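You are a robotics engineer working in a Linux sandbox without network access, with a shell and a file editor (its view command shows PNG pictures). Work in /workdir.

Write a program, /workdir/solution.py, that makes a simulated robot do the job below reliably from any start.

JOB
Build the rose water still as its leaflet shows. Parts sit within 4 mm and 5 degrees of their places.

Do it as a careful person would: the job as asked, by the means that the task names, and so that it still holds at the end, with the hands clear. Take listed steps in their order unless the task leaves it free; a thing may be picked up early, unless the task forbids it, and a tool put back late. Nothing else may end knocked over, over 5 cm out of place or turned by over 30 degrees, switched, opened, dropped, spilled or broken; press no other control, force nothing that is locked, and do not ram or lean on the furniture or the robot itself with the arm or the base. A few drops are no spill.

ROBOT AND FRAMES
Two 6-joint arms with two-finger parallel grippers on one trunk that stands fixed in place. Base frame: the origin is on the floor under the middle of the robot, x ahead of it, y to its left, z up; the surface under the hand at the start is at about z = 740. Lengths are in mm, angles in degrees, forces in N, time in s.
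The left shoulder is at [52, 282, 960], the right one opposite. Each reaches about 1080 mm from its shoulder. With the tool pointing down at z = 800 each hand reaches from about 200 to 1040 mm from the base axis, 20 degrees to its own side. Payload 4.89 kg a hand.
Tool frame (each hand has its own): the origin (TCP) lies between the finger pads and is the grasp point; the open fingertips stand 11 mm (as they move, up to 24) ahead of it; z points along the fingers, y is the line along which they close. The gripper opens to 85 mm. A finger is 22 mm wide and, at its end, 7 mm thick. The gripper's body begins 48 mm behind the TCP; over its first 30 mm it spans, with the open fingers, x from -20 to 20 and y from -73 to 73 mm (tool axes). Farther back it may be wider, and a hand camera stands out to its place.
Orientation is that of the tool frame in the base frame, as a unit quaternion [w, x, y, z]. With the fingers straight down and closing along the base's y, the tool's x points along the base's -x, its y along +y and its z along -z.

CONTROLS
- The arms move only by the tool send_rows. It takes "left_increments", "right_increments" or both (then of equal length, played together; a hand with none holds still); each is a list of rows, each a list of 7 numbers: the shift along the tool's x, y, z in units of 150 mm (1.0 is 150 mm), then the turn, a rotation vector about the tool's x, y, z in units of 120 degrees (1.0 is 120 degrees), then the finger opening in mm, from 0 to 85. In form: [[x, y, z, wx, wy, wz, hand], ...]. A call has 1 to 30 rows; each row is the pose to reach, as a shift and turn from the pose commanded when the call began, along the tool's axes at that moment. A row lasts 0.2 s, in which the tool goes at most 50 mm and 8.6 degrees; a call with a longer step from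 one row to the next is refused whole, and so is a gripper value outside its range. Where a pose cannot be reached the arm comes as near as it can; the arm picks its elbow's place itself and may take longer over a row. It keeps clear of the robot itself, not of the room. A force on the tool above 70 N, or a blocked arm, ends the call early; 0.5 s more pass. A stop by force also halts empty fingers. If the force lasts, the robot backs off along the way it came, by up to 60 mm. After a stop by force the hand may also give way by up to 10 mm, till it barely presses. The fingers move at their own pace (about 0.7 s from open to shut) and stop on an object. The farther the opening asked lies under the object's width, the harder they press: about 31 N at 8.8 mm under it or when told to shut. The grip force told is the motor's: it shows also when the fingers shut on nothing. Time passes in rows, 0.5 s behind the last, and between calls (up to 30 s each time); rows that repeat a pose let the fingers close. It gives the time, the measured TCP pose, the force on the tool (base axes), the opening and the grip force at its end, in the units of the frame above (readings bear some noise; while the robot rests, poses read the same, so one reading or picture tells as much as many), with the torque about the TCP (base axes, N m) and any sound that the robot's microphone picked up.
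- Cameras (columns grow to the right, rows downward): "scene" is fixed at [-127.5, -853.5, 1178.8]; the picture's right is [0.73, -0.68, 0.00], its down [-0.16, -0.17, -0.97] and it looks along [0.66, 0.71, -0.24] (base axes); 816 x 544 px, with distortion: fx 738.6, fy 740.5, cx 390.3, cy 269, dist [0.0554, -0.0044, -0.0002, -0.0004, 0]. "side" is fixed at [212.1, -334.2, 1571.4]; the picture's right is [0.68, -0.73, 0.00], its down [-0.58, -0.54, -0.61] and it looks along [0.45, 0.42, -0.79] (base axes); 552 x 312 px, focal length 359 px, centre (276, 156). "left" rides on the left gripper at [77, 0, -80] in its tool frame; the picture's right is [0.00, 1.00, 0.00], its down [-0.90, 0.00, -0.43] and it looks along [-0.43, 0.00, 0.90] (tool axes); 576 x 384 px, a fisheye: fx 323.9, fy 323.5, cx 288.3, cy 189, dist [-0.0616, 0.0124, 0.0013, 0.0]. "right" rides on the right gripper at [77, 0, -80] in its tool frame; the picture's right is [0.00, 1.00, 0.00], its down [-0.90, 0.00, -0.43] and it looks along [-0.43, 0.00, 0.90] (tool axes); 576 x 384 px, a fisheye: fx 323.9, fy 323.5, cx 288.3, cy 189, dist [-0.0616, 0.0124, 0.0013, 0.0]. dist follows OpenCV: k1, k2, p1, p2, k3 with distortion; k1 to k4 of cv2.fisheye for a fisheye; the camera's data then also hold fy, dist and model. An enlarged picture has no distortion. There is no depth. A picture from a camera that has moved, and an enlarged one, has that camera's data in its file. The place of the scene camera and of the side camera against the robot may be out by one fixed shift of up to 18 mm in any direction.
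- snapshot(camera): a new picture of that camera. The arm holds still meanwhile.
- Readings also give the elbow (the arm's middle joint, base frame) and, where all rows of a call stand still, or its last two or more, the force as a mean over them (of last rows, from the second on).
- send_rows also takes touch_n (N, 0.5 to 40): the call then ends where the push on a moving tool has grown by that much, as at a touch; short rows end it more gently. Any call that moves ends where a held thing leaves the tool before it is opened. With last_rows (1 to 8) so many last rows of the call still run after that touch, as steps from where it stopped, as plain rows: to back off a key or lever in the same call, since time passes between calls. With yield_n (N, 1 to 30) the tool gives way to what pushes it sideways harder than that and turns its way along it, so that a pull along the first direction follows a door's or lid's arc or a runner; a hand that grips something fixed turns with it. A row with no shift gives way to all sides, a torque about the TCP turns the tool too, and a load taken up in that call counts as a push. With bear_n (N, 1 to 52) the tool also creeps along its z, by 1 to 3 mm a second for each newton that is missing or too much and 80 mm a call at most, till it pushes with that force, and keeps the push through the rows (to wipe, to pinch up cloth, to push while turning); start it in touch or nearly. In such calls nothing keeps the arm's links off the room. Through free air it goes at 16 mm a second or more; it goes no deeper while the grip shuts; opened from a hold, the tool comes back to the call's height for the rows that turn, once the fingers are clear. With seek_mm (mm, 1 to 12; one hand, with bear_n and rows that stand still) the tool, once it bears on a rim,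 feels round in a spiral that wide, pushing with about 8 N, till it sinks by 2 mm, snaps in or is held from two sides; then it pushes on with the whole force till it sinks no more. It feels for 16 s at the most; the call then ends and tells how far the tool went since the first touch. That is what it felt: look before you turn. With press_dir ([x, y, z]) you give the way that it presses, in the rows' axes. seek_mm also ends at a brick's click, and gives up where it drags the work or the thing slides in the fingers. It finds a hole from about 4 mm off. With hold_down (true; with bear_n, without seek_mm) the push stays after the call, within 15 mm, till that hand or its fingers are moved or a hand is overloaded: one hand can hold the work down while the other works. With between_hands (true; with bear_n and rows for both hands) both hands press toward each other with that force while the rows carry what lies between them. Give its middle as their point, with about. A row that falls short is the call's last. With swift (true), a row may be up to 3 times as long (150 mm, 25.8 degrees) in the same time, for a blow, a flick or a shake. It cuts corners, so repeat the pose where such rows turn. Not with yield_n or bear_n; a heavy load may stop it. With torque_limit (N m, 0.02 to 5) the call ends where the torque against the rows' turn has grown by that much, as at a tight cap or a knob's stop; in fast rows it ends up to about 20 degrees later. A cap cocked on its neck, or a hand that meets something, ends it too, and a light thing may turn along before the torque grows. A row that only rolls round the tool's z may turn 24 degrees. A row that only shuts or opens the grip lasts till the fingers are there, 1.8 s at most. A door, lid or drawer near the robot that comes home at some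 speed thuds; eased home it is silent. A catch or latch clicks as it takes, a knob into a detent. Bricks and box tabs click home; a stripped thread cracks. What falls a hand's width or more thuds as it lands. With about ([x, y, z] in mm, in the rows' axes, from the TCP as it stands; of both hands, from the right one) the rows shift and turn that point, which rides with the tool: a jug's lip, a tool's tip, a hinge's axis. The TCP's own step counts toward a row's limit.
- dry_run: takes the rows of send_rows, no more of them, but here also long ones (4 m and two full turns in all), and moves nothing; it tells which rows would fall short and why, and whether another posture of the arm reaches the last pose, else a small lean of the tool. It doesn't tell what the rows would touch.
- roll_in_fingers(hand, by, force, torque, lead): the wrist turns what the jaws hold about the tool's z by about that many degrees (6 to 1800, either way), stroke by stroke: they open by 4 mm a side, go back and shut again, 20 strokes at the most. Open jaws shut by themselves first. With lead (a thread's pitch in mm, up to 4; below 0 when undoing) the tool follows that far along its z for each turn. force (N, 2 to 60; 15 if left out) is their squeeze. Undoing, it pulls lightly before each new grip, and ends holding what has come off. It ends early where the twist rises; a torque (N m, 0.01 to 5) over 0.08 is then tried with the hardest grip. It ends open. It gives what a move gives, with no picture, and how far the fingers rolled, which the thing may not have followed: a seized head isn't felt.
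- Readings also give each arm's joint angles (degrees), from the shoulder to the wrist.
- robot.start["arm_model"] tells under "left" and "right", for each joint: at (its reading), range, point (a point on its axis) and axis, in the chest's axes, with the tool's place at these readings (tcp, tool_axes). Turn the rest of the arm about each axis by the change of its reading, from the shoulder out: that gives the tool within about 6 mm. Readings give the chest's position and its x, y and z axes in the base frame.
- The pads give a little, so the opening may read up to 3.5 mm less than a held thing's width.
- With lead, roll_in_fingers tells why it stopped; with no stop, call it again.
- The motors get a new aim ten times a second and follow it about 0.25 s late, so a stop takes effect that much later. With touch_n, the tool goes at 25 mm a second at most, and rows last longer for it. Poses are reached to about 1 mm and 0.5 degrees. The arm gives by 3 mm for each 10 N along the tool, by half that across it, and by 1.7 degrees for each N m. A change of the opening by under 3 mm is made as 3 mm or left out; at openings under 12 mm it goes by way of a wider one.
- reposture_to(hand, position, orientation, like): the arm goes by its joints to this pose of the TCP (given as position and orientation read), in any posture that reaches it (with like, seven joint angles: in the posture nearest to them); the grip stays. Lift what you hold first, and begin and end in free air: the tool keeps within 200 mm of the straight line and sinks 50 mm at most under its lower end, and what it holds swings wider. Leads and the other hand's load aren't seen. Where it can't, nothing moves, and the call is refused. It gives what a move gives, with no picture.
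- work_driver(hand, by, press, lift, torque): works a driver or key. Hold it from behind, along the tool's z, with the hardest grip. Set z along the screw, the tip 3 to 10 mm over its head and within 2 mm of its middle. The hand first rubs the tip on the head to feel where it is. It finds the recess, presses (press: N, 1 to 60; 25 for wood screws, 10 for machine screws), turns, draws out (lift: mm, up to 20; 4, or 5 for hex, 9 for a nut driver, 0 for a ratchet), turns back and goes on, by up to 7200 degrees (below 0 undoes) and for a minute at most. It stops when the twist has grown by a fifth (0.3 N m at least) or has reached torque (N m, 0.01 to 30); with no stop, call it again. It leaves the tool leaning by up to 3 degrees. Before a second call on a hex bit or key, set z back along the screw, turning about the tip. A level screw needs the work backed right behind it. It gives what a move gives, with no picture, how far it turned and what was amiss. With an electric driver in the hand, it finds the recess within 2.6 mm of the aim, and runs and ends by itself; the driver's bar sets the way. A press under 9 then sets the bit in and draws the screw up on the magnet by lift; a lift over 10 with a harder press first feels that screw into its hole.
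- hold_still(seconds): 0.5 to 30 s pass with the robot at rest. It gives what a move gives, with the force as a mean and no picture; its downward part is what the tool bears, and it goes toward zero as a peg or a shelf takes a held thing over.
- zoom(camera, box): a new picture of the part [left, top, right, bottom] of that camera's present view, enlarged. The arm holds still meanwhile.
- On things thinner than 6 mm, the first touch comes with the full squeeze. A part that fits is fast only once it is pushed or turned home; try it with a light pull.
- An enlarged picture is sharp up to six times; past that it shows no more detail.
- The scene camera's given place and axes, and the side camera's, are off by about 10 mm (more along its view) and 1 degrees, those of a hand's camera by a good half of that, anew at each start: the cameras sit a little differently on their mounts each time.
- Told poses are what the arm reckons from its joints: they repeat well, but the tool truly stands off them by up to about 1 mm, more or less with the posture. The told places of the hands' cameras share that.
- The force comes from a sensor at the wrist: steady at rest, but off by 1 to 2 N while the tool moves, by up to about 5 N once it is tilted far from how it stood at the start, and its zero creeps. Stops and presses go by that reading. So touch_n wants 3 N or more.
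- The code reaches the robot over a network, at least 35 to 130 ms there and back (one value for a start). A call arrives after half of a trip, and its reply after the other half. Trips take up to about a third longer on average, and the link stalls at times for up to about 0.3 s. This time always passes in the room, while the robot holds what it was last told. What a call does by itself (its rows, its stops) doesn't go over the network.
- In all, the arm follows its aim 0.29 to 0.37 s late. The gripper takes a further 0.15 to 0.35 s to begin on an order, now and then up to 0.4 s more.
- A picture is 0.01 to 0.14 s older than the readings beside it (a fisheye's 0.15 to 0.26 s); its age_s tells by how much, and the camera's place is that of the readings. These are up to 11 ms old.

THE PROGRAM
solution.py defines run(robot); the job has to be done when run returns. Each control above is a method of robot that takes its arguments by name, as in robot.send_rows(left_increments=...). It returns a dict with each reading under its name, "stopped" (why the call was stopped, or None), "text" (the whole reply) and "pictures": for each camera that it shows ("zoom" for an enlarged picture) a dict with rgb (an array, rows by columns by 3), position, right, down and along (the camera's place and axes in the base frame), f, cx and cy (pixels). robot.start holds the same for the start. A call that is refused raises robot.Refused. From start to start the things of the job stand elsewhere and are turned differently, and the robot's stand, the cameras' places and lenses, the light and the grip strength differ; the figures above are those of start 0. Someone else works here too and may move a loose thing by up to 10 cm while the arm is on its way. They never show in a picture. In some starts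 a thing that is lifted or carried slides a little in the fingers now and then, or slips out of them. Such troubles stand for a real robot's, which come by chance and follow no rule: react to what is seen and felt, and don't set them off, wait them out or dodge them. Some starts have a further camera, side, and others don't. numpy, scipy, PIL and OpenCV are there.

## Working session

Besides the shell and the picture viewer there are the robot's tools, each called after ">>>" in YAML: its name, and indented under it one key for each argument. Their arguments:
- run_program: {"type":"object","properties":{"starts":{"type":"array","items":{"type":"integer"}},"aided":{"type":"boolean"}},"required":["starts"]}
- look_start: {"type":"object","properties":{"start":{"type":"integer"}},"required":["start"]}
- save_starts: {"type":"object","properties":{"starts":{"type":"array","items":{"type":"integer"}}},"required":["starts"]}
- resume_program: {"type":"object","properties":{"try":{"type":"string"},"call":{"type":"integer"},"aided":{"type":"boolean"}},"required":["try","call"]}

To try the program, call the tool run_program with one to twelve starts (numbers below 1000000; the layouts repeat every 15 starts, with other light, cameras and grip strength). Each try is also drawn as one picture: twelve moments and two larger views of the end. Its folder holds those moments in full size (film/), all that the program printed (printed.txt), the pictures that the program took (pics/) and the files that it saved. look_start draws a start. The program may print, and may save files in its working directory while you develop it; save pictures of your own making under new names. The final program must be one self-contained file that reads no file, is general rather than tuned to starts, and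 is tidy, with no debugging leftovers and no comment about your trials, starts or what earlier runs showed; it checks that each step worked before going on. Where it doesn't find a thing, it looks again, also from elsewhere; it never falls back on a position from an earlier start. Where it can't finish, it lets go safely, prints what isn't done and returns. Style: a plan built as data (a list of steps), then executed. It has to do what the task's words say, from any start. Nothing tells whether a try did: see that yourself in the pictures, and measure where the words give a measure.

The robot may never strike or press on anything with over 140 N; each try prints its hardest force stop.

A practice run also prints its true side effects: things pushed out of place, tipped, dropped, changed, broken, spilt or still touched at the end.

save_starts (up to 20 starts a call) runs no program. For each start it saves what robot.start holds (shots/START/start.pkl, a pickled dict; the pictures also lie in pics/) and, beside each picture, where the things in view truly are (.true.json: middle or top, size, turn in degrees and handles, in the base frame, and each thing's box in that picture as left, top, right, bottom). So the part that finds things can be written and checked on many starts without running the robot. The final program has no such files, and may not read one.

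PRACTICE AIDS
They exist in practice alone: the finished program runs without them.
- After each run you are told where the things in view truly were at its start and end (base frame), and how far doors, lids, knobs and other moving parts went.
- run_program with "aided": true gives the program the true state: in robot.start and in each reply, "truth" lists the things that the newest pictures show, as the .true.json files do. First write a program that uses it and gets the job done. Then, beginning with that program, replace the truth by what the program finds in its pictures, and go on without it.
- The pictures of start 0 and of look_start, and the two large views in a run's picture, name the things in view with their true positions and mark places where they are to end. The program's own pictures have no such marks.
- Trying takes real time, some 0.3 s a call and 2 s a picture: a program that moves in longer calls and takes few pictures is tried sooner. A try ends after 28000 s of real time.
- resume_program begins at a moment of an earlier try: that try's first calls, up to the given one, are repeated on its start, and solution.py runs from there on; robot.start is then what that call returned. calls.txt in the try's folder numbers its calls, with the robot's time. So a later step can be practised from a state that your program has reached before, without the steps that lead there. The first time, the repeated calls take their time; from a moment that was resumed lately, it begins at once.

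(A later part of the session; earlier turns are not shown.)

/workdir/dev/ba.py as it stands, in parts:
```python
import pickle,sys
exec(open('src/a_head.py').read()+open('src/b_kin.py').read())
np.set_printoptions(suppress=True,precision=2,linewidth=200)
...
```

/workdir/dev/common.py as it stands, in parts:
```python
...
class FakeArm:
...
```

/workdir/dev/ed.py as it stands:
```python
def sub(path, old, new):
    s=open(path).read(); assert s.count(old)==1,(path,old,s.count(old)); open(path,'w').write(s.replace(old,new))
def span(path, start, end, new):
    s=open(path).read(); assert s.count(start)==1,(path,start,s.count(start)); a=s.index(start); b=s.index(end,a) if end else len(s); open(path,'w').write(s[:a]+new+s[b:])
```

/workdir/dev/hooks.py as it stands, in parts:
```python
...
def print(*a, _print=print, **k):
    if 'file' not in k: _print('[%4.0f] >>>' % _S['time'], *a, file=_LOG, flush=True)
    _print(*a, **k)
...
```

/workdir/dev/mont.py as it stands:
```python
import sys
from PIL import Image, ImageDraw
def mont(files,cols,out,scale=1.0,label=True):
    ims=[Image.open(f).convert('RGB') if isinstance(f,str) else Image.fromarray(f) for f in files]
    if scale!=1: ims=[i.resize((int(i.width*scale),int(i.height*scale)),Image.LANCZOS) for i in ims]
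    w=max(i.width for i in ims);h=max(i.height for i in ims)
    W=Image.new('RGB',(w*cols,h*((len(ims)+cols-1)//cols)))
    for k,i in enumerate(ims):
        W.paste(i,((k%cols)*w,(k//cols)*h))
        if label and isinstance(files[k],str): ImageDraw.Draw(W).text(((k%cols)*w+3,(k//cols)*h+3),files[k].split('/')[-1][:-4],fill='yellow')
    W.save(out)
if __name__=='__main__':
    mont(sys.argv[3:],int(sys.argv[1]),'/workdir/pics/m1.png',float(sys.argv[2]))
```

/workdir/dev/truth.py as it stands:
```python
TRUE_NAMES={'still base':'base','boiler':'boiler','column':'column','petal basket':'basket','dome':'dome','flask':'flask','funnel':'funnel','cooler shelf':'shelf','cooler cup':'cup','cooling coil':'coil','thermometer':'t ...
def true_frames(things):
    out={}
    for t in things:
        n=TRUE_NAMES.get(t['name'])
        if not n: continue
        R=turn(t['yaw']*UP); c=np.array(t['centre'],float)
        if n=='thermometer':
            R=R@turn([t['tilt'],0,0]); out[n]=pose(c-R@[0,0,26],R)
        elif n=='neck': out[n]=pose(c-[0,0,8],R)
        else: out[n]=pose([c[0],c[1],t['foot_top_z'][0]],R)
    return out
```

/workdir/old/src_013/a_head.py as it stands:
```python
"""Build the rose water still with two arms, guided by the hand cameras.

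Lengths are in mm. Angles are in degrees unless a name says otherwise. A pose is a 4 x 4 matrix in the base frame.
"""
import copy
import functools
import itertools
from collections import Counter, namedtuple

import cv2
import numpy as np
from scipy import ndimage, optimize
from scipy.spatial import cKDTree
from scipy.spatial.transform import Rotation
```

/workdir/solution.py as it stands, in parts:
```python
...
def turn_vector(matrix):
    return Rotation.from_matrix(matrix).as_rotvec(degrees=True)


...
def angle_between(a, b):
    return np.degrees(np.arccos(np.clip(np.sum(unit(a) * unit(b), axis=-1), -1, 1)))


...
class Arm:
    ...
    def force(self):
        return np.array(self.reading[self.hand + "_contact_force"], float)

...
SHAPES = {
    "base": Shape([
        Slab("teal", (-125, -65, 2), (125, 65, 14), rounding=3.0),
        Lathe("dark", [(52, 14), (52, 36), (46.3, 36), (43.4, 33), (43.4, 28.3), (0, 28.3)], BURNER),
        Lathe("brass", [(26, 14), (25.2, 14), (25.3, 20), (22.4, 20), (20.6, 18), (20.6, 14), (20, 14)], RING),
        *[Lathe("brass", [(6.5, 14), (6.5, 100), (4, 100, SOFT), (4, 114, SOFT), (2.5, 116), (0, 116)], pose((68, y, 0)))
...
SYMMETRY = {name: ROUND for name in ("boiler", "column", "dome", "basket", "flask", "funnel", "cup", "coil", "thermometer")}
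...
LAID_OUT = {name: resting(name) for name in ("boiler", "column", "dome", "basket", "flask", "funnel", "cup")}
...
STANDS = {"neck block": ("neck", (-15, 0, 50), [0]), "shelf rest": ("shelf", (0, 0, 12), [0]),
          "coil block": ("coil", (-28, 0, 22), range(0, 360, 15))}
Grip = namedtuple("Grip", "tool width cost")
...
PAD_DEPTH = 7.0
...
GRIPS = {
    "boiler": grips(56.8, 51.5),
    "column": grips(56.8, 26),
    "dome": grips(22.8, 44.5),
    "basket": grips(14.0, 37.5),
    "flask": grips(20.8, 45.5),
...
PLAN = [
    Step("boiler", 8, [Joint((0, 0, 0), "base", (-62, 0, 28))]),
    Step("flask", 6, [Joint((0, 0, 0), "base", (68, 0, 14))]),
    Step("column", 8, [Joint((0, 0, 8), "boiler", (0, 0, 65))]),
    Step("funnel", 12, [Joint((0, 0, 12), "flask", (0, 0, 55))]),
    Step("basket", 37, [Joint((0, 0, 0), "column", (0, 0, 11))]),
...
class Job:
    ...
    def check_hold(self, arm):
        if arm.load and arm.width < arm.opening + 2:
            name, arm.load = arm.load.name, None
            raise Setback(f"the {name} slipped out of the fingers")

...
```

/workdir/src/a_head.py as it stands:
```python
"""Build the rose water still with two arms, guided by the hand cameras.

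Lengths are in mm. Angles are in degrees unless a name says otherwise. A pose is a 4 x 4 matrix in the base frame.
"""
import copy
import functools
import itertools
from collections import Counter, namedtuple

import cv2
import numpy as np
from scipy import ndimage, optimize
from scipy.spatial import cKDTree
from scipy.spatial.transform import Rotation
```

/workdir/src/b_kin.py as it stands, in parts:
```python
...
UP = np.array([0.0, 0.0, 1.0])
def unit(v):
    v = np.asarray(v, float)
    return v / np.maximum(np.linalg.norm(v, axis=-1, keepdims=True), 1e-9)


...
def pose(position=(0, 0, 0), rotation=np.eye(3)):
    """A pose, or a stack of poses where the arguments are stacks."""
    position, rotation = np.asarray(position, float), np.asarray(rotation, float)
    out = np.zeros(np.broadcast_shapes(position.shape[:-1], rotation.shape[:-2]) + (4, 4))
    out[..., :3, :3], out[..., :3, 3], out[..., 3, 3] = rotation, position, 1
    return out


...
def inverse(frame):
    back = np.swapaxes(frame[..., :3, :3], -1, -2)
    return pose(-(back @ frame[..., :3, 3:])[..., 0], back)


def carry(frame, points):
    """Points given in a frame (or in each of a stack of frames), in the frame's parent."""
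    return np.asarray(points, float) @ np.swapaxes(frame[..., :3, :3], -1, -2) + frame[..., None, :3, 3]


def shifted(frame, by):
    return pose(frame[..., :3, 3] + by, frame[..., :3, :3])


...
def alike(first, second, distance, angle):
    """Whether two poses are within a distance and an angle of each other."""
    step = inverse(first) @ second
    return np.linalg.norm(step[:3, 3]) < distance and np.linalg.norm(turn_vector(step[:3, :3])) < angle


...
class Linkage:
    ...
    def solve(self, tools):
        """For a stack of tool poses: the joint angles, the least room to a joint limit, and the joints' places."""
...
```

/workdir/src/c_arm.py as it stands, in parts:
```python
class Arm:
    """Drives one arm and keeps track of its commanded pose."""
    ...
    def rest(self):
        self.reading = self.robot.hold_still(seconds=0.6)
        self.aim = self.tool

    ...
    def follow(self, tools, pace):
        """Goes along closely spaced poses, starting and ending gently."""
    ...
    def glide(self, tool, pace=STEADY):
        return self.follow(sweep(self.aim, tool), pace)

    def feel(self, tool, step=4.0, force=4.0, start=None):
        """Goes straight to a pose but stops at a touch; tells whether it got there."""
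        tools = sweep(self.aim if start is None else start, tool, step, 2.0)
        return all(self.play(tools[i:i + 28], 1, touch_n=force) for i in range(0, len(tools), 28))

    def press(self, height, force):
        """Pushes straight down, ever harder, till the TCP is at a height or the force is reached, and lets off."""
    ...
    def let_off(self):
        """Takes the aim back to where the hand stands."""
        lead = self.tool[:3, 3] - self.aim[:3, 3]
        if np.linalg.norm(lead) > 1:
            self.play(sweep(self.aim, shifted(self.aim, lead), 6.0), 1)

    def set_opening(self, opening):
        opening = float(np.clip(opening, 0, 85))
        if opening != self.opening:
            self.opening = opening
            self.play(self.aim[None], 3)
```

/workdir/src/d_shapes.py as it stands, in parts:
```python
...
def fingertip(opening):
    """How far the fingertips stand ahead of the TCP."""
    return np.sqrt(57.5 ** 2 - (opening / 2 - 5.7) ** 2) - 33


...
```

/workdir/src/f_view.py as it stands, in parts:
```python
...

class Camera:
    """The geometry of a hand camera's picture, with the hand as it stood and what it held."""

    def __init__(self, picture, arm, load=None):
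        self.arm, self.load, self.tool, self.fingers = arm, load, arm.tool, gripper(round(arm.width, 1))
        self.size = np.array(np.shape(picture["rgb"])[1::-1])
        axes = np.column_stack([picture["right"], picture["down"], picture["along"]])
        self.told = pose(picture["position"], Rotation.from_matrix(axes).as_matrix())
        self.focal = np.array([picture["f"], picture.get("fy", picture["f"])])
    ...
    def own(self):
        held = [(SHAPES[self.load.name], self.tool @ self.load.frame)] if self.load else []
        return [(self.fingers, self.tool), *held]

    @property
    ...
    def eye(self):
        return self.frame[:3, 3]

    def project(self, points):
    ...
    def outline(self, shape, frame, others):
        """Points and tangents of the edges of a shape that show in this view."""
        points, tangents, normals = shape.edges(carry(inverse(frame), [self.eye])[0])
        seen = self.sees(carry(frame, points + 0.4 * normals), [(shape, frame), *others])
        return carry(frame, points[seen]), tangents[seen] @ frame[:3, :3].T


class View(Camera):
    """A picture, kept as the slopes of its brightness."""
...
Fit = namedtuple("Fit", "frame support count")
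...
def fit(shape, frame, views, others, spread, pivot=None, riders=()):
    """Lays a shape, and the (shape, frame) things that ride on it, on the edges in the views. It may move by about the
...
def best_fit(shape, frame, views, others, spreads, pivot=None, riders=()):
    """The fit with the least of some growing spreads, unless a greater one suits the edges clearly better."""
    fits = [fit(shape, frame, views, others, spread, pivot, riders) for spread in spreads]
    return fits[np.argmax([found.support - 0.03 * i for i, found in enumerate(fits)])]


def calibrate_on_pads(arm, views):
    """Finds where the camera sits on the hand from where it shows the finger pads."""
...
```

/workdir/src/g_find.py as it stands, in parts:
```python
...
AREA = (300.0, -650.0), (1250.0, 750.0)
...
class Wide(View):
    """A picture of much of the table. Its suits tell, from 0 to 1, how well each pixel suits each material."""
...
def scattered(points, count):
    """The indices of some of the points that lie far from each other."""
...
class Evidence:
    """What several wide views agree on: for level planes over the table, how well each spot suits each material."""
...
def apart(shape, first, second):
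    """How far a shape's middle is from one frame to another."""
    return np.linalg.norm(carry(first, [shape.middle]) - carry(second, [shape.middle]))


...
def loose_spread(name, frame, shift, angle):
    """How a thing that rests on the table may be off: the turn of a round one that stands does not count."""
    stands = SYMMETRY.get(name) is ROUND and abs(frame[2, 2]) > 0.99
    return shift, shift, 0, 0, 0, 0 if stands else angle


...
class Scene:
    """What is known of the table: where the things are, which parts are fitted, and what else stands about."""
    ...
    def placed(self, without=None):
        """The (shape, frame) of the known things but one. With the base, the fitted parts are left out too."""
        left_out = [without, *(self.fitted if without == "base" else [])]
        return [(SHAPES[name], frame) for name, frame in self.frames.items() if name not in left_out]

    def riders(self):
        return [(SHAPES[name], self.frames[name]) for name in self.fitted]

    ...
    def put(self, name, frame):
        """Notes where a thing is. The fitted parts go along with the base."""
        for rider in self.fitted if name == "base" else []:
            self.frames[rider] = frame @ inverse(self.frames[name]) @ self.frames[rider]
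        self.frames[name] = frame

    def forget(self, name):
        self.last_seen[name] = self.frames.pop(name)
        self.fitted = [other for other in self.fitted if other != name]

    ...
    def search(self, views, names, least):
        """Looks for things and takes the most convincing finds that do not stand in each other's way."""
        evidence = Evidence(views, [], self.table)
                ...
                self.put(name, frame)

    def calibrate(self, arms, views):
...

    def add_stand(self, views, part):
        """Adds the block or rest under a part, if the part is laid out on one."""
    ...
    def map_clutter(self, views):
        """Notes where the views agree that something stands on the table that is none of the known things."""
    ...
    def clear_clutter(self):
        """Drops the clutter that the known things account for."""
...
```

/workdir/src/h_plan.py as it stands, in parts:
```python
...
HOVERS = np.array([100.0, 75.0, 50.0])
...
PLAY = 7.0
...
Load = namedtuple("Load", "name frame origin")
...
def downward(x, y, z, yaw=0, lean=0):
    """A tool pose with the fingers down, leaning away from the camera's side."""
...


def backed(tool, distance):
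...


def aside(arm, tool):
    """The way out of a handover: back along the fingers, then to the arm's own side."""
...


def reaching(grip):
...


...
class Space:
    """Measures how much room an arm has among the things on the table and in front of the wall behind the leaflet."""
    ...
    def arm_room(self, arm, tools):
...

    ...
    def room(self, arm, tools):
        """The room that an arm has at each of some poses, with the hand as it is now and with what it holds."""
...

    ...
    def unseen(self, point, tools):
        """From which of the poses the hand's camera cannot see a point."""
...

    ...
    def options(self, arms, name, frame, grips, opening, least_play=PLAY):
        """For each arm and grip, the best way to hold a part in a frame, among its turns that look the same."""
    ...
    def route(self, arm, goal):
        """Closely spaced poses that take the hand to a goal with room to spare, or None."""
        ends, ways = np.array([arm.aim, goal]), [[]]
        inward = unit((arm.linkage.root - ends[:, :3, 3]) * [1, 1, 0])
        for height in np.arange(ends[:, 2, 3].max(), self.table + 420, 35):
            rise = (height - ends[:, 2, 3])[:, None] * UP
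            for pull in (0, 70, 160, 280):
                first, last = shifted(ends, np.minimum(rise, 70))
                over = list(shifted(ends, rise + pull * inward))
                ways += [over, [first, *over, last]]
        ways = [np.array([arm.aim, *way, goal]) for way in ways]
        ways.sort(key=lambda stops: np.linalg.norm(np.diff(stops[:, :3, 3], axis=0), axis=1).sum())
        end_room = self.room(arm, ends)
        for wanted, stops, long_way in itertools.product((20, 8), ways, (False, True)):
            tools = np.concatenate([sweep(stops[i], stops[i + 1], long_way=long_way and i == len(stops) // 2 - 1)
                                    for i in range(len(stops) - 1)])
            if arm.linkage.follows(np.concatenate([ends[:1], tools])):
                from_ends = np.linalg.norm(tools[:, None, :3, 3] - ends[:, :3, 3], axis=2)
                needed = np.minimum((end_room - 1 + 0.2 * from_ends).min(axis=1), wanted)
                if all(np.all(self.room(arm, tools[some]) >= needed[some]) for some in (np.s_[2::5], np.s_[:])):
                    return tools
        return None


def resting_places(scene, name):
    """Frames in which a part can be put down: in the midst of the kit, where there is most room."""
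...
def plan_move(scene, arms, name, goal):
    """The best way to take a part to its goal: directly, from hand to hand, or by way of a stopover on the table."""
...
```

```bash
cd /workdir && cat > src/i_job.py <<'E'


# ---------------------------------------------------------------------------------------------------- moving

class Setback(Exception):
    """Something did not go as planned."""


class BadHold(Setback):
    """The held part has to be put down and taken anew."""


def expect(condition, complaint, kind=Setback):
    if not condition:
        raise kind(complaint)


class Mover:
    """Moves the hands through free air. One works while the other waits at the side."""

    def __init__(self, robot):
        self.robot, self.scene = robot, Scene()
        self.arms = [Arm(robot, hand) for hand in ("left", "right")]

    def move(self, arm, goal):
        if not alike(arm.aim, goal, 1.5, 0.8):
            tools = Space(self.scene).route(arm, goal)
            expect(tools is not None, f"no free way for the {arm.hand} hand")
            arrived = arm.follow(tools, Arm.STEADY if arm.load else Arm.FAST)
            self.check_hold(arm)
            expect(arrived, f"the {arm.hand} hand was stopped on its way")

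    def park(self, arm):
        self.move(arm, downward(450, 650 * arm.linkage.side, 1100))

    def travel(self, arm, goal):
        for other in self.arms:
            if other is not arm:
                self.park(other)
        self.move(arm, goal)

    def hover(self, arm, tool):
        """The pose, back along the fingers, from which the hand comes to a tool pose."""
        tools = backed(tool, HOVERS)
        fine = (arm.linkage.solve(tools)[1] > 5) & (Space(self.scene).arm_room(arm, tools) > 2)
        return tools[np.argmax(fine) if fine.any() else -1]

    def check_hold(self, arm):
        if arm.load and arm.width < arm.opening + min(4, arm.holding / 3):
            name = arm.load.name
            self.scene.last_seen[name], arm.load = arm.tool @ arm.load.frame, None
            raise Setback(f"the {name} slipped out of the fingers")


# ---------------------------------------------------------------------------------------------------- looking

SURVEY_HEIGHT = 1090.0
# Where the left hand looks over the table from (x, y, yaw, lean); the right hand mirrors it.
STATIONS = [(480, 420, 0, 0), (760, 440, 10, 0), (700, 150, 90, 0), (560, 250, -10, 25), (720, 330, -90, 0),
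            (780, 110, -10, 0), (470, 100, 0, -5)]
MORE_STATIONS = [(420, 260, 20, -15), (600, 500, 60, 0), (880, 420, 10, 15), (880, 200, -10, 15), (620, 20, 45, 0),
                 (600, 300, -50, 0)]
# How a hand may be turned to look at a spot, and the line of sight that passes its fingers.
LOOKOUTS = np.array([downward(0, 0, 0, yaw, lean) for lean in (0, 15, -15, 30, 45)
                     for yaw in (0, 30, -30, 60, -60, 90, -90)])
SIGHT = unit([-0.25, 0, 0.97])
PAD_BOX = [168, 144, 408, 384]
# How well the edges in a close view have to support a thing that is expected there, and one that is searched for.
EXPECTED, CONVINCING = 0.26, 0.38


class Watcher(Mover):
    """Finds things with the hand cameras."""

    def __init__(self, robot):
        super().__init__(robot)
        self.cameras = {arm: Camera(robot.start["pictures"][arm.hand], arm) for arm in self.arms}

    def zoom(self, arm, box):
        return View(self.robot.zoom(camera=arm.hand, box=box)["pictures"]["zoom"], arm)

    def close_view(self, arm, things):
        """An enlarged picture that holds the (shape, frame) things."""
        arm.rest()
        self.check_hold(arm)
        camera = self.cameras[arm].at(arm.tool)
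        at = camera.project(np.vstack([carry(frame, shape.points[::7]) for shape, frame in things]))
        at = np.clip(at, 0, camera.size)
        size = np.clip(np.ptp(at, axis=0).max() + 50, 96, camera.size.min())
        corner = np.clip((at.min(axis=0) + at.max(axis=0) - size) / 2, 0, camera.size - size)
        return self.zoom(arm, [int(edge) for edge in (*corner, *(corner + size))])

    def wide_views(self, arm, tools):
        views = []
        for tool in tools:
            self.travel(arm, tool)
            views.append(Wide(self.robot.snapshot(camera=arm.hand)["pictures"][arm.hand], arm, arm.load))
        return views

    def tour(self, arm, stations):
        side = arm.linkage.side
        tools = np.array([downward(x, y * side, SURVEY_HEIGHT, yaw * side, lean) for x, y, yaw, lean in stations])
        return self.wide_views(arm, tools[(arm.linkage.solve(tools)[1] > 3) & (Space(self.scene).room(arm, tools) > 20)])

    def nearer_first(self, point):
        return sorted(self.arms, key=lambda arm: -arm.linkage.side * point[1])

    def lookouts(self, name, point, distance, count):
        """An arm and some poses from which its camera sees a point of a thing from different sides."""
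        tools = shifted(LOOKOUTS, point - carry(LOOKOUTS, [CAMERA + distance * SIGHT])[:, 0])
        tools, space = tools[~Space(self.scene, name).unseen(point, tools)], Space(self.scene)
        for arm in self.nearer_first(point) if len(tools) else []:
            fine = tools[(arm.linkage.solve(tools)[1] > PLAY) & (space.room(arm, tools) > 20)]
            if len(fine) >= count:
                return arm, fine[scattered(carry(fine, [CAMERA])[:, 0], count)]
        return None, []

    def survey(self):
        """Finds the kit, and with it how the cameras sit on the hands."""
        scene, wide, pads = self.scene, [], []
        for arm in self.arms:
            arm.glide(shifted(arm.aim, max(SURVEY_HEIGHT - arm.aim[2, 3], 0) * UP))
        for arm in self.arms:
            wide += self.tour(arm, STATIONS)
            for opening in (50, 20):
                arm.set_opening(opening)
                pads.append(self.zoom(arm, PAD_BOX))
            arm.set_opening(85)
            calibrate_on_pads(arm, [view for view in wide + pads if view.arm is arm])
        for names, least in (["base"], 0.12), (LAID_OUT, 0.3):
            scene.search(wide, names, least)
            scene.calibrate(self.arms, wide)
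        scene.search(wide, LAID_OUT, 0.24)
        scene.search(wide, ["leaflet"], 0.1)
        for part in STANDS:
            scene.add_stand(wide, part)
        scene.map_clutter(wide)
        for name in ["base", *GRIPS]:
            with contextlib.suppress(Setback):
                if name not in scene.frames:
                    self.locate(name, wide)
        scene.laid_out = dict(scene.frames)

    def inspect(self, name, guesses):
        """Takes close looks from two sides at a spot where a thing may be, and gives the best fit of some guesses."""
        shape, views = SHAPES[name], []
        points = carry(guesses[0], shape.points)
        arm, tools = self.lookouts(name, [*points[:, :2].mean(axis=0), points[:, 2].max()], 150 + 1.6 * shape.radius, 2)
        for tool in tools:
            self.travel(arm, tool)
            views.append(self.close_view(arm, [(shape, guess) for guess in guesses]))
        fits = [Fit(guesses[0], 0.0, 0)]
        for guess in guesses if views else []:
            spreads = [loose_spread(name, guess, 3, 5)] + [(3, 3, 4, 6, 6, 6)] * (name != "base")
            fits.append(best_fit(shape, guess, views, self.scene.placed(name), spreads))
        return max(fits, key=lambda found: found.support)

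    def search_rounds(self, name, views):
        """Ever more views in which to look for a thing, each time with the area to search."""
        last = self.scene.last_seen.get(name, np.eye(4))[:3, 3]
        if views:
            yield views, AREA
        elif name in self.scene.last_seen:
            views = self.wide_views(*self.lookouts(name, [*last[:2], self.scene.table + 30], 340, 5))
            if views:
                yield views, (last[:2] - 200, last[:2] + 200)
        for stations, arm in itertools.product((MORE_STATIONS, STATIONS), self.nearer_first(last)):
            views = [*views[-14:], *self.tour(arm, stations)]
            yield views, AREA

    def locate(self, name, views=()):
        """Looks for a thing from more and more places, and closely at each likely spot, till it is found."""
        scene, shape, least = self.scene, SHAPES[name], EXPECTED if name == "base" else CONVINCING
        for views, area in self.search_rounds(name, views):
            finds = scene.finds(Evidence(views, scene.placed(name), scene.table, area), [name])
            guesses = [find.frame for find in finds if find.quality > 0.06]
            for _ in range(3):
                if guesses:
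                    found = self.inspect(name, [frame for frame in guesses if apart(shape, guesses[0], frame) < 35][:6])
                    if found.support > least:
                        scene.put(name, found.frame)
                        if name in STANDS:
                            scene.add_stand(views, name)
                        return scene.clear_clutter()
                    guesses = [frame for frame in guesses if apart(shape, guesses[0], frame) >= 35]
        raise Setback(f"the {name} is nowhere to be seen")

    def sight_part(self, arm, name, shift):
        """Takes a close look at a loose part and notes exactly where it is."""
        shape, frame = SHAPES[name], self.scene.frames[name]
        spreads = [loose_spread(name, frame, size, size) for size in (1.5, shift)]
        found = best_fit(shape, frame, [self.close_view(arm, [(shape, frame)])], self.scene.placed(name), spreads)
        if found.support < EXPECTED:
            self.scene.forget(name)
            raise Setback(f"the {name} is not where it was seen")
        self.scene.put(name, found.frame)

    def sight_load(self, arm, *beside):
        """Notes how the held part sits in the fingers, from a view that also holds the things beside. Gives the view
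        and whether it showed the part."""
        view = self.close_view(arm, [*held(arm.load, arm.tool), *beside])
        pads = backed(view.tool, PAD_DEPTH - fingertip(arm.width))
        spreads = (0.8, 0.3, 0.8, 0.4, 1, 0.4), (2, 0.4, 2.5, 1.5, 4, 1), (4, 0.5, 5, 3, 12, 2)
        found = best_fit(*held(arm.load, view.tool)[0], [view], self.scene.placed(), spreads, pads)
        if found.support > EXPECTED:
            arm.load = arm.load._replace(frame=inverse(view.tool) @ found.frame)
        return view, found.support > EXPECTED

    def sight_seats(self, arm, step, view):
        """Notes exactly where the still and the step's seats are."""
        scene, load = self.scene, held(arm.load, view.tool)
        found = best_fit(SHAPES["base"], scene.frames["base"], [view], scene.placed("base") + load,
                         [(1, 1, 0, 0, 0, 0.4), (5, 5, 0, 0, 0, 3)], riders=scene.riders())
        if found.support < EXPECTED:
            scene.last_seen["base"] = scene.frames["base"]
            self.locate("base")
            raise Setback("the still was not where it had been seen")
        scene.put("base", found.frame)
        for seat in {joint.seat for joint in step.joints} - {"base"}:
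            found = fit(SHAPES[seat], scene.frames[seat], [view], scene.placed(seat) + load, (0.7, 0.7, 0, 0, 0, 0))
            scene.put(seat, found.frame)

    def sight_fitted(self, arm, name):
        """Looks whether a part is in its place, and tells how far above it."""
        shape, frame = SHAPES[name], self.scene.frames[name]
        spreads = (0.7, 0.7, 0.7, 0.5, 0.5, 0), (2, 2, 3, 4, 4, 0)
        found = best_fit(shape, frame, [self.close_view(arm, [(shape, frame)])], self.scene.placed(name), spreads)
        if found.support < CONVINCING or apart(shape, frame, found.frame) > 3.5:
            found = self.inspect(name, [frame, shifted(frame, 8 * UP)])
        if found.support < EXPECTED:
            self.scene.forget(name)
            raise Setback(f"the {name} is not in its place")
        return (carry(found.frame, [shape.middle]) - carry(frame, [shape.middle]))[0, 2]

    def vantage(self, arm, step, hover):
        """The pose near the hover from which the camera sees most of the step's seats."""
        scene = self.scene
        offsets = np.array(list(itertools.product((0, -25, 25, -50, 50), (0, -25, 25, -50, 50), (0, 20))), float)
        tools = shifted(hover, offsets)
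        fine = (arm.linkage.solve(tools)[1] > 5) & (Space(scene).room(arm, tools) > 10)
        fine[0] = True
        counts = np.ones((len(tools), len(step.joints)))
        for i, (j, joint) in itertools.product(np.flatnonzero(fine), enumerate(step.joints)):
            frame = scene.frames[joint.seat]
            points = self.cameras[arm].at(tools[i]).outline(SHAPES[joint.seat], frame, scene.placed(joint.seat))[0]
            counts[i, j] += np.sum(np.linalg.norm(points - carry(frame, [joint.seat_point]), axis=1) < 55)
        scores = (counts / counts.max(axis=0)).min(axis=1) - np.linalg.norm(offsets, axis=1) / 200
        return tools[np.argmax(np.where(fine, scores, -np.inf))]


# ---------------------------------------------------------------------------------------------------- the job

TRIES = 9
# The push at which a part is taken to bear, the most that the grip passes on, and the push that sends a part home.
TOUCH_FORCE, GRIP_FORCE, HOME_FORCE = 8.0, 16.0, 50.0


class Builder(Watcher):
    """Takes the parts up and fits them."""

    def grasp(self, arm, name, grip):
        arm.set_opening(grip.width - 10)
        arm.holding = arm.width
        expect(-4 < arm.width - grip.width < 2.5, f"the fingers did not close on the {name} as they should")

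    def pick(self, name, option):
        arm, scene, hold = option.arm, self.scene, option.turn @ option.grip.tool
        planned = scene.frames[name] @ hold
        arm.set_opening(reaching(option.grip))
        self.travel(arm, self.hover(arm, planned))
        self.sight_part(arm, name, 6)
        expect(alike(planned, scene.frames[name] @ hold, 8, 8), f"the {name} has moved")
        above = self.hover(arm, scene.frames[name] @ hold)
        try:
            expect(arm.glide(above) and arm.feel(scene.frames[name] @ hold), f"the hand met something by the {name}")
            self.sight_part(arm, name, 4)
            if not alike(arm.aim, scene.frames[name] @ hold, 1.2, 1.5):
                expect(arm.feel(scene.frames[name] @ hold), f"the hand met something by the {name}")
            self.grasp(arm, name, option.grip)
        except Setback:
            arm.set_opening(reaching(option.grip))
            arm.glide(above, Arm.SLOW)
            if name in scene.frames:
                scene.forget(name)
            raise
        arm.load = Load(name, inverse(hold), scene.frames.pop(name))
        lifted = arm.glide(shifted(arm.aim, Space(scene).lift(name, arm.load.origin) * UP), Arm.SLOW)
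        self.check_hold(arm)
        expect(lifted, f"the {name} does not come free")

    def hand_over(self, giver, handover):
        """Passes the held part to the other hand."""
        name, taker = giver.load.name, handover.arm
        self.travel(giver, handover.frame @ inverse(giver.load.frame))
        self.sight_load(giver)
        tool = giver.tool @ giver.load.frame @ handover.grip.tool
        taker.set_opening(reaching(handover.grip))
        self.move(taker, aside(taker, tool)[1])
        leaver = taker
        try:
            expect(taker.glide(aside(taker, tool)[0]) and taker.feel(tool), f"the hand met something by the {name}")
            self.grasp(taker, name, handover.grip)
            leaver, giver.load, taker.load = giver, None, giver.load._replace(frame=inverse(handover.grip.tool))
        finally:
            leaver.set_opening(reaching(handover.grip))
            for way_out in aside(leaver, leaver.aim):
                leaver.glide(way_out, Arm.SLOW)

    def orient(self, arm, frames):
        """Of some frames for the held part, and of its turns that look the same, those that suit the arm best."""
        name, grip, space = arm.load.name, Grip(inverse(arm.load.frame), arm.width, 0), Space(self.scene)
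        ways = [(space.options([arm], name, frame, [grip], releasing, 0.5)[0], frame) for frame in frames]
        option, frame = min(ways, key=lambda way: way[0].cost)
        expect(np.isfinite(option.cost), f"the {name} cannot be put there as it is held", BadHold)
        return frame, option.turn

    def lower(self, arm, frame, slack):
        """Lowers the held part into a frame till it bears, and tells how far above the frame it stopped."""
        tool = frame @ inverse(arm.load.frame)
        arm.feel(shifted(tool, -slack * UP), 2.0, TOUCH_FORCE, shifted(tool, (arm.aim - tool)[2, 3] * UP))
        arm.let_off()
        self.check_hold(arm)
        return arm.tool[2, 3] - tool[2, 3]

    def release(self, arm, frame):
        self.scene.put(arm.load.name, frame)
        arm.load = None
        arm.set_opening(arm.width + 11)
        arm.glide(self.hover(arm, arm.aim), Arm.SLOW)

    def put_down(self, arm, frames):
        """Puts the held part down in the handiest of some frames."""
        frame = np.matmul(*self.orient(arm, frames))
        above = shifted(frame, (Space(self.scene).lift(arm.load.name, frame) + 8) * UP)
        for _ in range(2):
            self.travel(arm, above @ inverse(arm.load.frame))
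            self.sight_load(arm)
        self.lower(arm, frame, 10)
        self.release(arm, frame)

    def put_away(self, arm):
        """Puts the held part down on the table, or else back where it came from."""
        try:
            self.put_down(arm, resting_places(self.scene, arm.load.name))
        except BadHold:
            self.put_down(arm, [arm.load.origin])

    def insert(self, arm, step):
        """Fits the held part to the still and lets go. Tells how far short of its place it stands."""
        scene, name = self.scene, step.part
        expect(arm.load.name == name, f"the {arm.load.name} has to wait", BadHold)
        goal, about = self.orient(arm, [scene.goal(step)])
        lift = Space(scene).lift(name, goal @ about) * UP

        def hover():
            return shifted(scene.goal(step) @ about, lift) @ inverse(arm.load.frame)

        for _ in range(3):
            before = hover()
            self.travel(arm, self.vantage(arm, step, before))
            view, shown = self.sight_load(arm, (SHAPES[name], scene.goal(step)))
            expect(shown, f"the {name} sits askew in the fingers", BadHold)
            self.sight_seats(arm, step, view)
            if alike(before, hover(), 4, 4):
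                break
        self.move(arm, hover())
        short = self.lower(arm, scene.goal(step) @ about, 6)
        if not -5 < short < max(step.depth - 2, 3.5):
            arm.glide(hover(), Arm.SLOW)
            raise Setback(f"the {name} did not meet its seat as it should")
        home = arm.tool[2, 3] - short
        if short > 1.5:
            arm.press(home, GRIP_FORCE)
            self.check_hold(arm)
        short = arm.tool[2, 3] - home
        self.release(arm, scene.goal(step) @ about)
        scene.fitted.append(name)
        return short

    def push_home(self, arm, name, short):
        """Presses with the fingertips on the top of a part that stands short of its place; tells how short it stays."""
        start, axes = arm.aim, arm.aim[:3, :3]
        arm.set_opening(GRIPS[name][0].width - 11)
        top = carry(self.scene.frames[name], [SHAPES[name].points[:, 2].max() * UP])[0]
        corner = (-6 * np.clip(axes[2, 0] / 0.1, -1, 1), 0, fingertip(arm.opening) - 5)
        tool = pose(top + 5 * UP - axes @ corner, axes)
        above = shifted(tool, (short + 8) * UP)
        if arm.feel(above):
            arm.feel(shifted(tool, -4 * UP), 2.0, TOUCH_FORCE)
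            arm.press(tool[2, 3] - 4, HOME_FORCE)
            short = arm.tool[2, 3] - tool[2, 3]
            arm.glide(above, Arm.SLOW)
        arm.glide(start, Arm.SLOW)
        return short

    def secure(self, arm, name, short):
        """Sees to it that a part that was let go so far short of its place ends in its place."""
        above = arm.aim
        for _ in range(3):
            if short > 1.5:
                self.travel(arm, above)
                short = self.push_home(arm, name, short)
            seen = self.sight_fitted(arm, name)
            if seen < 3:
                return
            short = seen
        self.scene.forget(name)
        raise Setback(f"the {name} does not go home")

    def carry_out(self, step):
        """Takes the step's part up and fits it, or brings it to a stopover from which it can be fitted."""
        scene, name = self.scene, step.part
        arm = next((arm for arm in self.arms if arm.load), None)
        if not arm:
            for thing in "base", name:
                if thing not in scene.frames:
                    self.locate(thing)
            move = plan_move(scene, self.arms, name, scene.goal(step))
            if not np.isfinite(move.cost):
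                scene.forget(name)
                raise Setback(f"the {name} cannot be reached")
            self.pick(name, move.pick)
            arm = move.pick.arm
            if move.stopover is not None:
                return self.put_down(arm, [move.stopover])
            for handover in move.handovers:
                self.hand_over(arm, handover)
                arm = handover.arm
        try:
            self.secure(arm, name, self.insert(arm, step))
        except BadHold:
            self.put_away(arm)
            raise

    def build(self, plan):
        self.survey()
        for step in plan:
            for attempt in range(TRIES):
                self.scene.doubt = max(attempt - 2, 0) / 2
                try:
                    self.carry_out(step)
                except Setback as setback:
                    print(f"Setback: {setback}.")
                if step.part in self.scene.fitted:
                    break
            expect(step.part in self.scene.fitted, f"the {step.part} could not be fitted")

    def withdraw(self):
        """Puts down what the hands still hold and takes them out of the way."""
        for arm in self.arms:
            try:
                if arm.load:
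                    self.put_away(arm)
                self.park(arm)
            except (Setback, self.robot.Refused) as trouble:
                print(f"While withdrawing: {trouble}.")


def run(robot):
    builder = Builder(robot)
    try:
        builder.build(PLAN)
    except (Setback, robot.Refused) as trouble:
        print(f"Cannot go on: {trouble}.")
    builder.withdraw()
    left = [step.part for step in PLAN if step.part not in builder.scene.fitted]
    print(f"Not fitted: {', '.join(left)}." if left else "The still is built.")
E
python3 - <<'E'
exec(open('dev/ed.py').read())
sub('src/a_head.py','import copy\n','import contextlib\nimport copy\n')
sub('src/a_head.py','from collections import Counter, namedtuple','from collections import namedtuple')
sub('src/f_view.py','''        held = [(SHAPES[self.load.name], self.tool @ self.load.frame)] if self.load else []
        return [(self.fingers, self.tool), *held]
''','''        return [(self.fingers, self.tool), *held(self.load, self.tool)]
''')
sub('src/f_view.py','class Camera:','''def held(load, tool):
    """A list with the (shape, frame) of a hand's load, if it has one."""
    return [(SHAPES[load.name], tool @ load.frame)] if load else []


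class Camera:''')
sub('src/i_job.py','arm.opening + min(4, arm.holding / 3)','arm.opening + 2')
sub('src/i_job.py','        arm.holding = arm.width\n','')
sub('src/h_plan.py','''        ways = [np.array([arm.aim, *way, goal]) for way in ways]
''','''        for yaw in (0, 90, -90):
            first, last = shifted(ends, 60 * (UP + inward))
            ways.append([first, downward(560, 250 * arm.linkage.side, self.table + 340, yaw), last])
        ways = [np.array([arm.aim, *way, goal]) for way in ways]
''')
E
```

```text
(no output)
```

```bash
cd /workdir && python3 - <<'E'
exec(open('dev/ed.py').read())
f='src/i_job.py'
span(f,'    def locate(self, name, views=()):','    def sight_part(','''    def likely_spots(self, name, views):
        """Ever more spots where a thing may be, each with the views that show it and some guesses of its frame."""
        scene, shape = self.scene, SHAPES[name]
        for views, area in self.search_rounds(name, views):
            finds = scene.finds(Evidence(views, scene.placed(name), scene.table, area), [name])
            guesses = [find.frame for find in finds if find.quality > 0.06]
            for _ in range(3):
                here = [frame for frame in guesses if apart(shape, guesses[0], frame) < 35]
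                guesses = [frame for frame in guesses if apart(shape, guesses[0], frame) >= 35]
                if here:
                    yield views, here[:6]

    def locate(self, name, views=(), hints=()):
        """Looks closely at the frames hinted at, and then at each likely spot, till a thing is found."""
        for views, guesses in itertools.chain([((), [hint]) for hint in hints], self.likely_spots(name, views)):
            found = self.inspect(name, guesses)
            if found.support > (EXPECTED if name == "base" else CONVINCING):
                self.scene.put(name, found.frame)
                if name in STANDS:
                    self.scene.add_stand(views, name)
                self.scene.clear_clutter()
                return
        raise Setback(f"the {name} is nowhere to be seen")

''')
sub(f,'''            found = self.inspect(name, [frame, shifted(frame, 8 * UP)])
''','''            second = self.inspect(name, [frame, shifted(frame, 8 * UP)])
            found = second if second.count else found
''')
sub(f,'''        for _ in range(2):
            self.travel(arm, above @ inverse(arm.load.frame))
            self.sight_load(arm)
''','''        self.travel(arm, above @ inverse(arm.load.frame))
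        self.sight_load(arm)
        self.move(arm, above @ inverse(arm.load.frame))
''')
sub(f,'''            if short > 1.5:
                self.travel(arm, above)
                short = self.push_home(arm, name, short)
            seen = self.sight_fitted(arm, name)
            if seen < 3:
                return
            short = seen
''','''            felt_home = False
            if short > 1.5:
                self.travel(arm, above)
                felt_home = abs(self.push_home(arm, name, short)) < 2
            short = self.sight_fitted(arm, name)
            if short < 3 or felt_home:
                return
''')
span(f,'    def carry_out(self, step):','    def withdraw(','''    def take(self, step):
        """Takes the step's part up. Gives the arm that can fit it, or None where it was only brought to a stopover."""
        move = plan_move(self.scene, self.arms, step.part, self.scene.goal(step))
        if not np.isfinite(move.cost):
            self.scene.forget(step.part)
            raise Setback(f"the {step.part} cannot be reached")
        arm = move.pick.arm
        self.pick(step.part, move.pick)
        for handover in move.handovers:
            self.hand_over(arm, handover)
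            arm = handover.arm
        if move.stopover is None:
            return arm
        self.put_down(arm, [move.stopover])
        return None

    def recover(self, step):
        """Finds the step's part again, which may also have fallen into its place."""
        scene, name, shape, goal = self.scene, step.part, SHAPES[step.part], self.scene.goal(step)
        last = scene.last_seen.get(name)
        self.locate(name, hints=[] if last is None else [last] + [goal] * (1 < apart(shape, last, goal) < 80))
        if any(alike(goal @ about, scene.frames[name], 2.5, 9) for about in SYMMETRY[name]):
            scene.put(name, goal)
            scene.fitted.append(name)

    def advance(self, step):
        """Does what is next to do for a step: finds its part, or takes and fits it."""
        arm = next((arm for arm in self.arms if arm.load), None)
        if "base" not in self.scene.frames:
            self.locate("base")
        if not arm and step.part not in self.scene.frames:
            self.recover(step)
        if step.part not in self.scene.fitted:
            arm = arm or self.take(step)
        try:
            if arm:
                self.secure(arm, step.part, self.insert(arm, step))
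        except BadHold:
            self.put_away(arm)
            raise

    def build(self, plan):
        self.survey()
        for step in plan:
            for attempt in range(TRIES):
                self.scene.doubt = max(attempt - 2, 0) / 2
                try:
                    self.advance(step)
                except (Setback, self.robot.Refused) as setback:
                    print(f"Setback: {setback}.")
                if step.part in self.scene.fitted:
                    break
            expect(step.part in self.scene.fitted, f"the {step.part} could not be fitted")

''')
sub(f,'''        expect(arm.load.name == name, f"the {arm.load.name} has to wait", BadHold)
''','')
E
cat > dev/hooks.py <<'E'


# ======================================================================== development hooks (not in the final file)
import pickle as _pk, time as _tm, traceback as _tb, os as _os, sys as _sys, resource as _rs
_S = dict(job=None, truth={}, n=0, t0=_tm.time(), time=0.0, press=None)
np.set_printoptions(suppress=True, precision=1, linewidth=200)
_LOG = open('log.txt', 'w'); _PKL = open('log.pkl', 'wb')
def _dump(r): _pk.dump(r, _PKL); _PKL.flush()
def _say(*a): print('[%4.0f]' % _S['time'], *a, flush=True, file=_LOG)
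def print(*a, _print=print, **k):
    if 'file' not in k: _print('[%4.0f] >>>' % _S['time'], *a, file=_LOG, flush=True)
    _print(*a, **k)
class _Robot:
    def __init__(s, r): s.r = r; s.start = r.start; s.Refused = r.Refused; s.take(r.start); s.calls = 0
    def take(s, d):
        _S['time'] = d.get('time', _S['time'])
        if d.get('truth'): _S['raw'] = {**_S.get('raw', {}), **{t['name']: t for t in d['truth']}}
    def __getattr__(s, k):
        f = getattr(s.r, k)
        def g(**kw):
            d = f(**kw); s.take(d); s.calls += 1
            if d.get('stopped') and ('touch_n' not in kw or 'left the' in d['stopped']): _say('   STOPPED', k, d['stopped'][:90], 'call', s.calls)
            if d.get('sound') or d.get('sounds'): _say('   SOUND', d.get('sound') or d.get('sounds'))
            return d
        return g
def _true(name): return _S.get('raw', {}).get({v: k for k, v in TRUE_NAMES.items()}.get(name))
def _err(name, frame):
    t = _true(name)
    return 'err %s' % (carry(frame, [SHAPES[name].middle])[0] - t['centre']) if t else ''
def _tilt(f): return angle_between(f[:3, 2], UP)
def _name(shape): return next((k for k, v in SHAPES.items() if v is shape), '?')
def _rgb(view): return cv2.imdecode(view._rec['pic']['jpg'], 1)
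def _draw(view, things, others):
    im = _rgb(view)
    for shape, frame in things:
        P, T = view.outline(shape, frame, [p for p in list(things) + list(others) if p[0] is not shape])
        for u in view.project(P): cv2.circle(im, tuple(np.round(u * 16).astype(int)), 14, (0, 255, 0), -1, cv2.LINE_AA, 4)
    return im
def _recs(views): return [dict(v._rec, mount=v.arm.mount) for v in views]
def best_fit(shape, frame, views, others, spreads, pivot=None, riders=(), _orig=best_fit):
    fits = []
    global fit
    f0 = fit
    def spy(*a, **k): fits.append(f0(*a, **k)); return fits[-1]
    fit = spy
    try: found = _orig(shape, frame, views, others, spreads, pivot, riders)
    finally: fit = f0
    name = _name(shape); _S['n'] += 1; mid = [shape.middle]; who = _sys._getframe(1).f_code.co_name
    ch = found.frame @ inverse(frame)
    _say('   fit%03d %-11s %-6s sup %s n%d d%s a%.1f %s tilt %.0f' % (_S['n'], who, name[:6], '/'.join('%.2f%s' % (f.support, '*' * (f is found)) for f in fits), found.count,
         (carry(found.frame, mid) - carry(frame, mid))[0], np.linalg.norm(turn_vector(ch[:3, :3])), _err(name, found.frame), _tilt(found.frame)))
    cv2.imwrite('fit%03d_%s.jpg' % (_S['n'], name), np.hstack([_draw(v, [(shape, found.frame)] + [(s, ch @ f) for s, f in riders], others) for v in views])[..., ::-1])
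    if who == 'inspect' and _S.get('dumped') is views: return found
    _S['dumped'] = views
    _dump(dict(n=_S['n'], who=who, name=name, frame=frame, views=_recs(views), others=[(_name(s), f) for s, f in others], spreads=spreads, pivot=pivot,
               riders=[(_name(s), f) for s, f in riders], found=tuple(found), truth=_true(name)))
    return found
def _vinit(self, picture, arm, load=None, _orig=View.__init__):
    _orig(self, picture, arm, load)
    pic = {k: v for k, v in picture.items() if k != 'rgb'}; pic['jpg'] = cv2.imencode('.png', np.asarray(picture['rgb']))[1]
    self._rec = dict(pic=pic, tool=arm.tool, width=arm.width, hand=arm.hand, load=tuple(load) if load else None)
View.__init__ = _vinit
def _wrap(cls, name, before=None, after=None):
    f = getattr(cls, name)
    def g(self, *a, **k):
        if before: before(self, *a, **k)
        r = f(self, *a, **k)
        if after: after(self, r, *a, **k)
        return r
    setattr(cls, name, g)
def _finds(s, finds, ev, names):
    if len(names) == 1 and names[0] != 'leaflet' and s.frames:
        _S['n'] += 1; _dump(dict(n=_S['n'], who='finds', name=names[0], views=_recs(ev.views), scene=copy.deepcopy(s.__dict__), area=(ev.spots[0, 0], ev.spots[-1, -1] + 1), truth=_true(names[0])))
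        _say('   finds%03d' % _S['n'], names[0], len(ev.views), 'views', ' '.join('%.2f@%d,%d/%d' % (f.quality, *carry(f.frame, [SHAPES[f.name].middle])[0, :2], _tilt(f.frame)) for f in finds[:5]), 'truth', *[(_true(names[0]) or {}).get(k) for k in ('centre', 'tilt')])
_wrap(Scene, 'finds', None, _finds)
_wrap(Scene, 'map_clutter', None, lambda s, r, views: _dump(dict(who='survey', views=_recs(views), scene=copy.deepcopy(s.__dict__), truth=_S.get('raw'))))
def _take(j, n, o): _say('PICK', n, o.arm.hand, 'cost %.1f' % o.cost, 'tilt %.0f' % angle_between((j.scene.frames[n] @ o.turn @ o.grip.tool)[:3, 2], -UP), 'call', j.robot.calls, 'real %.0f' % (_tm.time() - _S['t0']))
_wrap(Builder, 'pick', _take, lambda j, r, n, o: _say('   held width %.1f force' % o.arm.width, o.arm.force))
_wrap(Builder, 'hand_over', lambda j, g, h: _say('HANDOVER call', j.robot.calls), lambda j, r, g, h: _say('   handed width %.1f' % h.arm.width, h.arm.force))
_wrap(Builder, 'put_down', lambda j, a, f: _say('PUT DOWN call', j.robot.calls))
_wrap(Builder, 'lower', None, lambda j, r, arm, *a: _say('   lower: %.1f above, force' % r, arm.force, 'call', j.robot.calls))
_wrap(Builder, 'push_home', None, lambda j, r, arm, n, short: _say('   PUSHED', n, '%.1f -> %.1f' % (short, r)))
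def _play(a, r, tools, rest, **k):
    _S['played'] = a.reading['text']
    if _S['press'] is not None: _S['press'].append('%.1f:%.0f(%.0f)' % (a.tool[2, 3] - _S['floor'], a.force[2], np.hypot(*a.force[:2])))
_wrap(Arm, 'play', None, _play)
_wrap(Arm, 'press', lambda a, h, f: _S.update(press=[], floor=h), lambda a, r, *x: (_say('   press', *_S['press'][::2]), _S.update(press=None)))
def _send(a, r, tools):
    if not r and not a.reading['stopped']:
        e = inverse(tools[-1]) @ a.tool
        _say('   SHORT', a.hand, 'rows', len(tools), e[:3, 3], turn_vector(e[:3, :3]), 'at', a.tool[:3, 3], 'joints', a.reading[a.hand + '_joint angles'], 'model', a.linkage.solve(tools[-1:])[0][0], 'call', a.robot.calls, '|', _S['played'][-300:].replace('\n', ' '))
_wrap(Arm, 'send', None, _send)
_wrap(Watcher, 'locate', lambda j, n, *a, **k: _say('LOCATE', n, 'call', j.robot.calls), lambda j, r, n, *a, **k: _say('   LOCATED', n, _err(n, j.scene.frames[n]), 'tilt %.0f' % _tilt(j.scene.frames[n]), 'z %.0f' % (carry(j.scene.frames[n], SHAPES[n].points)[:, 2].min() - j.scene.table), 'true tilt', (_true(n) or {}).get('tilt')))
_wrap(Watcher, 'survey', None, lambda j, r: _say('surveyed: table %.1f missing' % j.scene.table, [n for n in LAID_OUT if n not in j.scene.frames], 'clutter', len(j.scene.clutter), _os.getcwd()))
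def run(robot, _orig=run):
    try: _orig(_Robot(robot))
    except Exception: _tb.print_exc(); print(_tb.format_exc())
    _say('end real %.0f cpu %.0f mem %.0f' % (_tm.time() - _S['t0'], _tm.process_time(), _rs.getrusage(_rs.RUSAGE_SELF).ru_maxrss / 1024))
E
cat > dev/build.sh <<'E'
#!/bin/bash
# usage: build.sh [final | extra hook files...]
cd /workdir
cat src/*.py > solution.py
if [ "$1" != final ]; then (echo; cat dev/truth.py dev/hooks.py "$@") >> solution.py; fi
python3 -c "import ast;ast.parse(open('solution.py').read())" && wc -l solution.py
E
cat > dev/t14.py <<'E'
exec(open('dev/common.py').read())
def records(path):
    f=open(path,'rb')
    while True:
        try: r=pickle.load(f)
        except EOFError: return
        if isinstance(r,list): yield from r
        else: yield r
def views_from(recs):
    out=[]
    for r in recs:
        a=FakeArm(r['hand']); a.tool=r['tool']; a.width=r['width']; a.mount=r['mount']; a.load=Load(*r['load'][:2],None) if r['load'] else None
        p=dict(r['pic'])
        if 'jpg' in p: p['rgb']=cv2.imdecode(p['jpg'],1)
        out.append((Wide if p.get("model")=="fisheye" else View)(p,a,a.load)); out[-1].rgb=p['rgb']
    return out
E
dev/build.sh; python3 -m pyflakes solution.py 2>/dev/null | head; python3 -c "import pyflakes" 2>&1 | tail -1
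```

```text
1935 solution.py
ModuleNotFoundError: No module named 'pyflakes'
```

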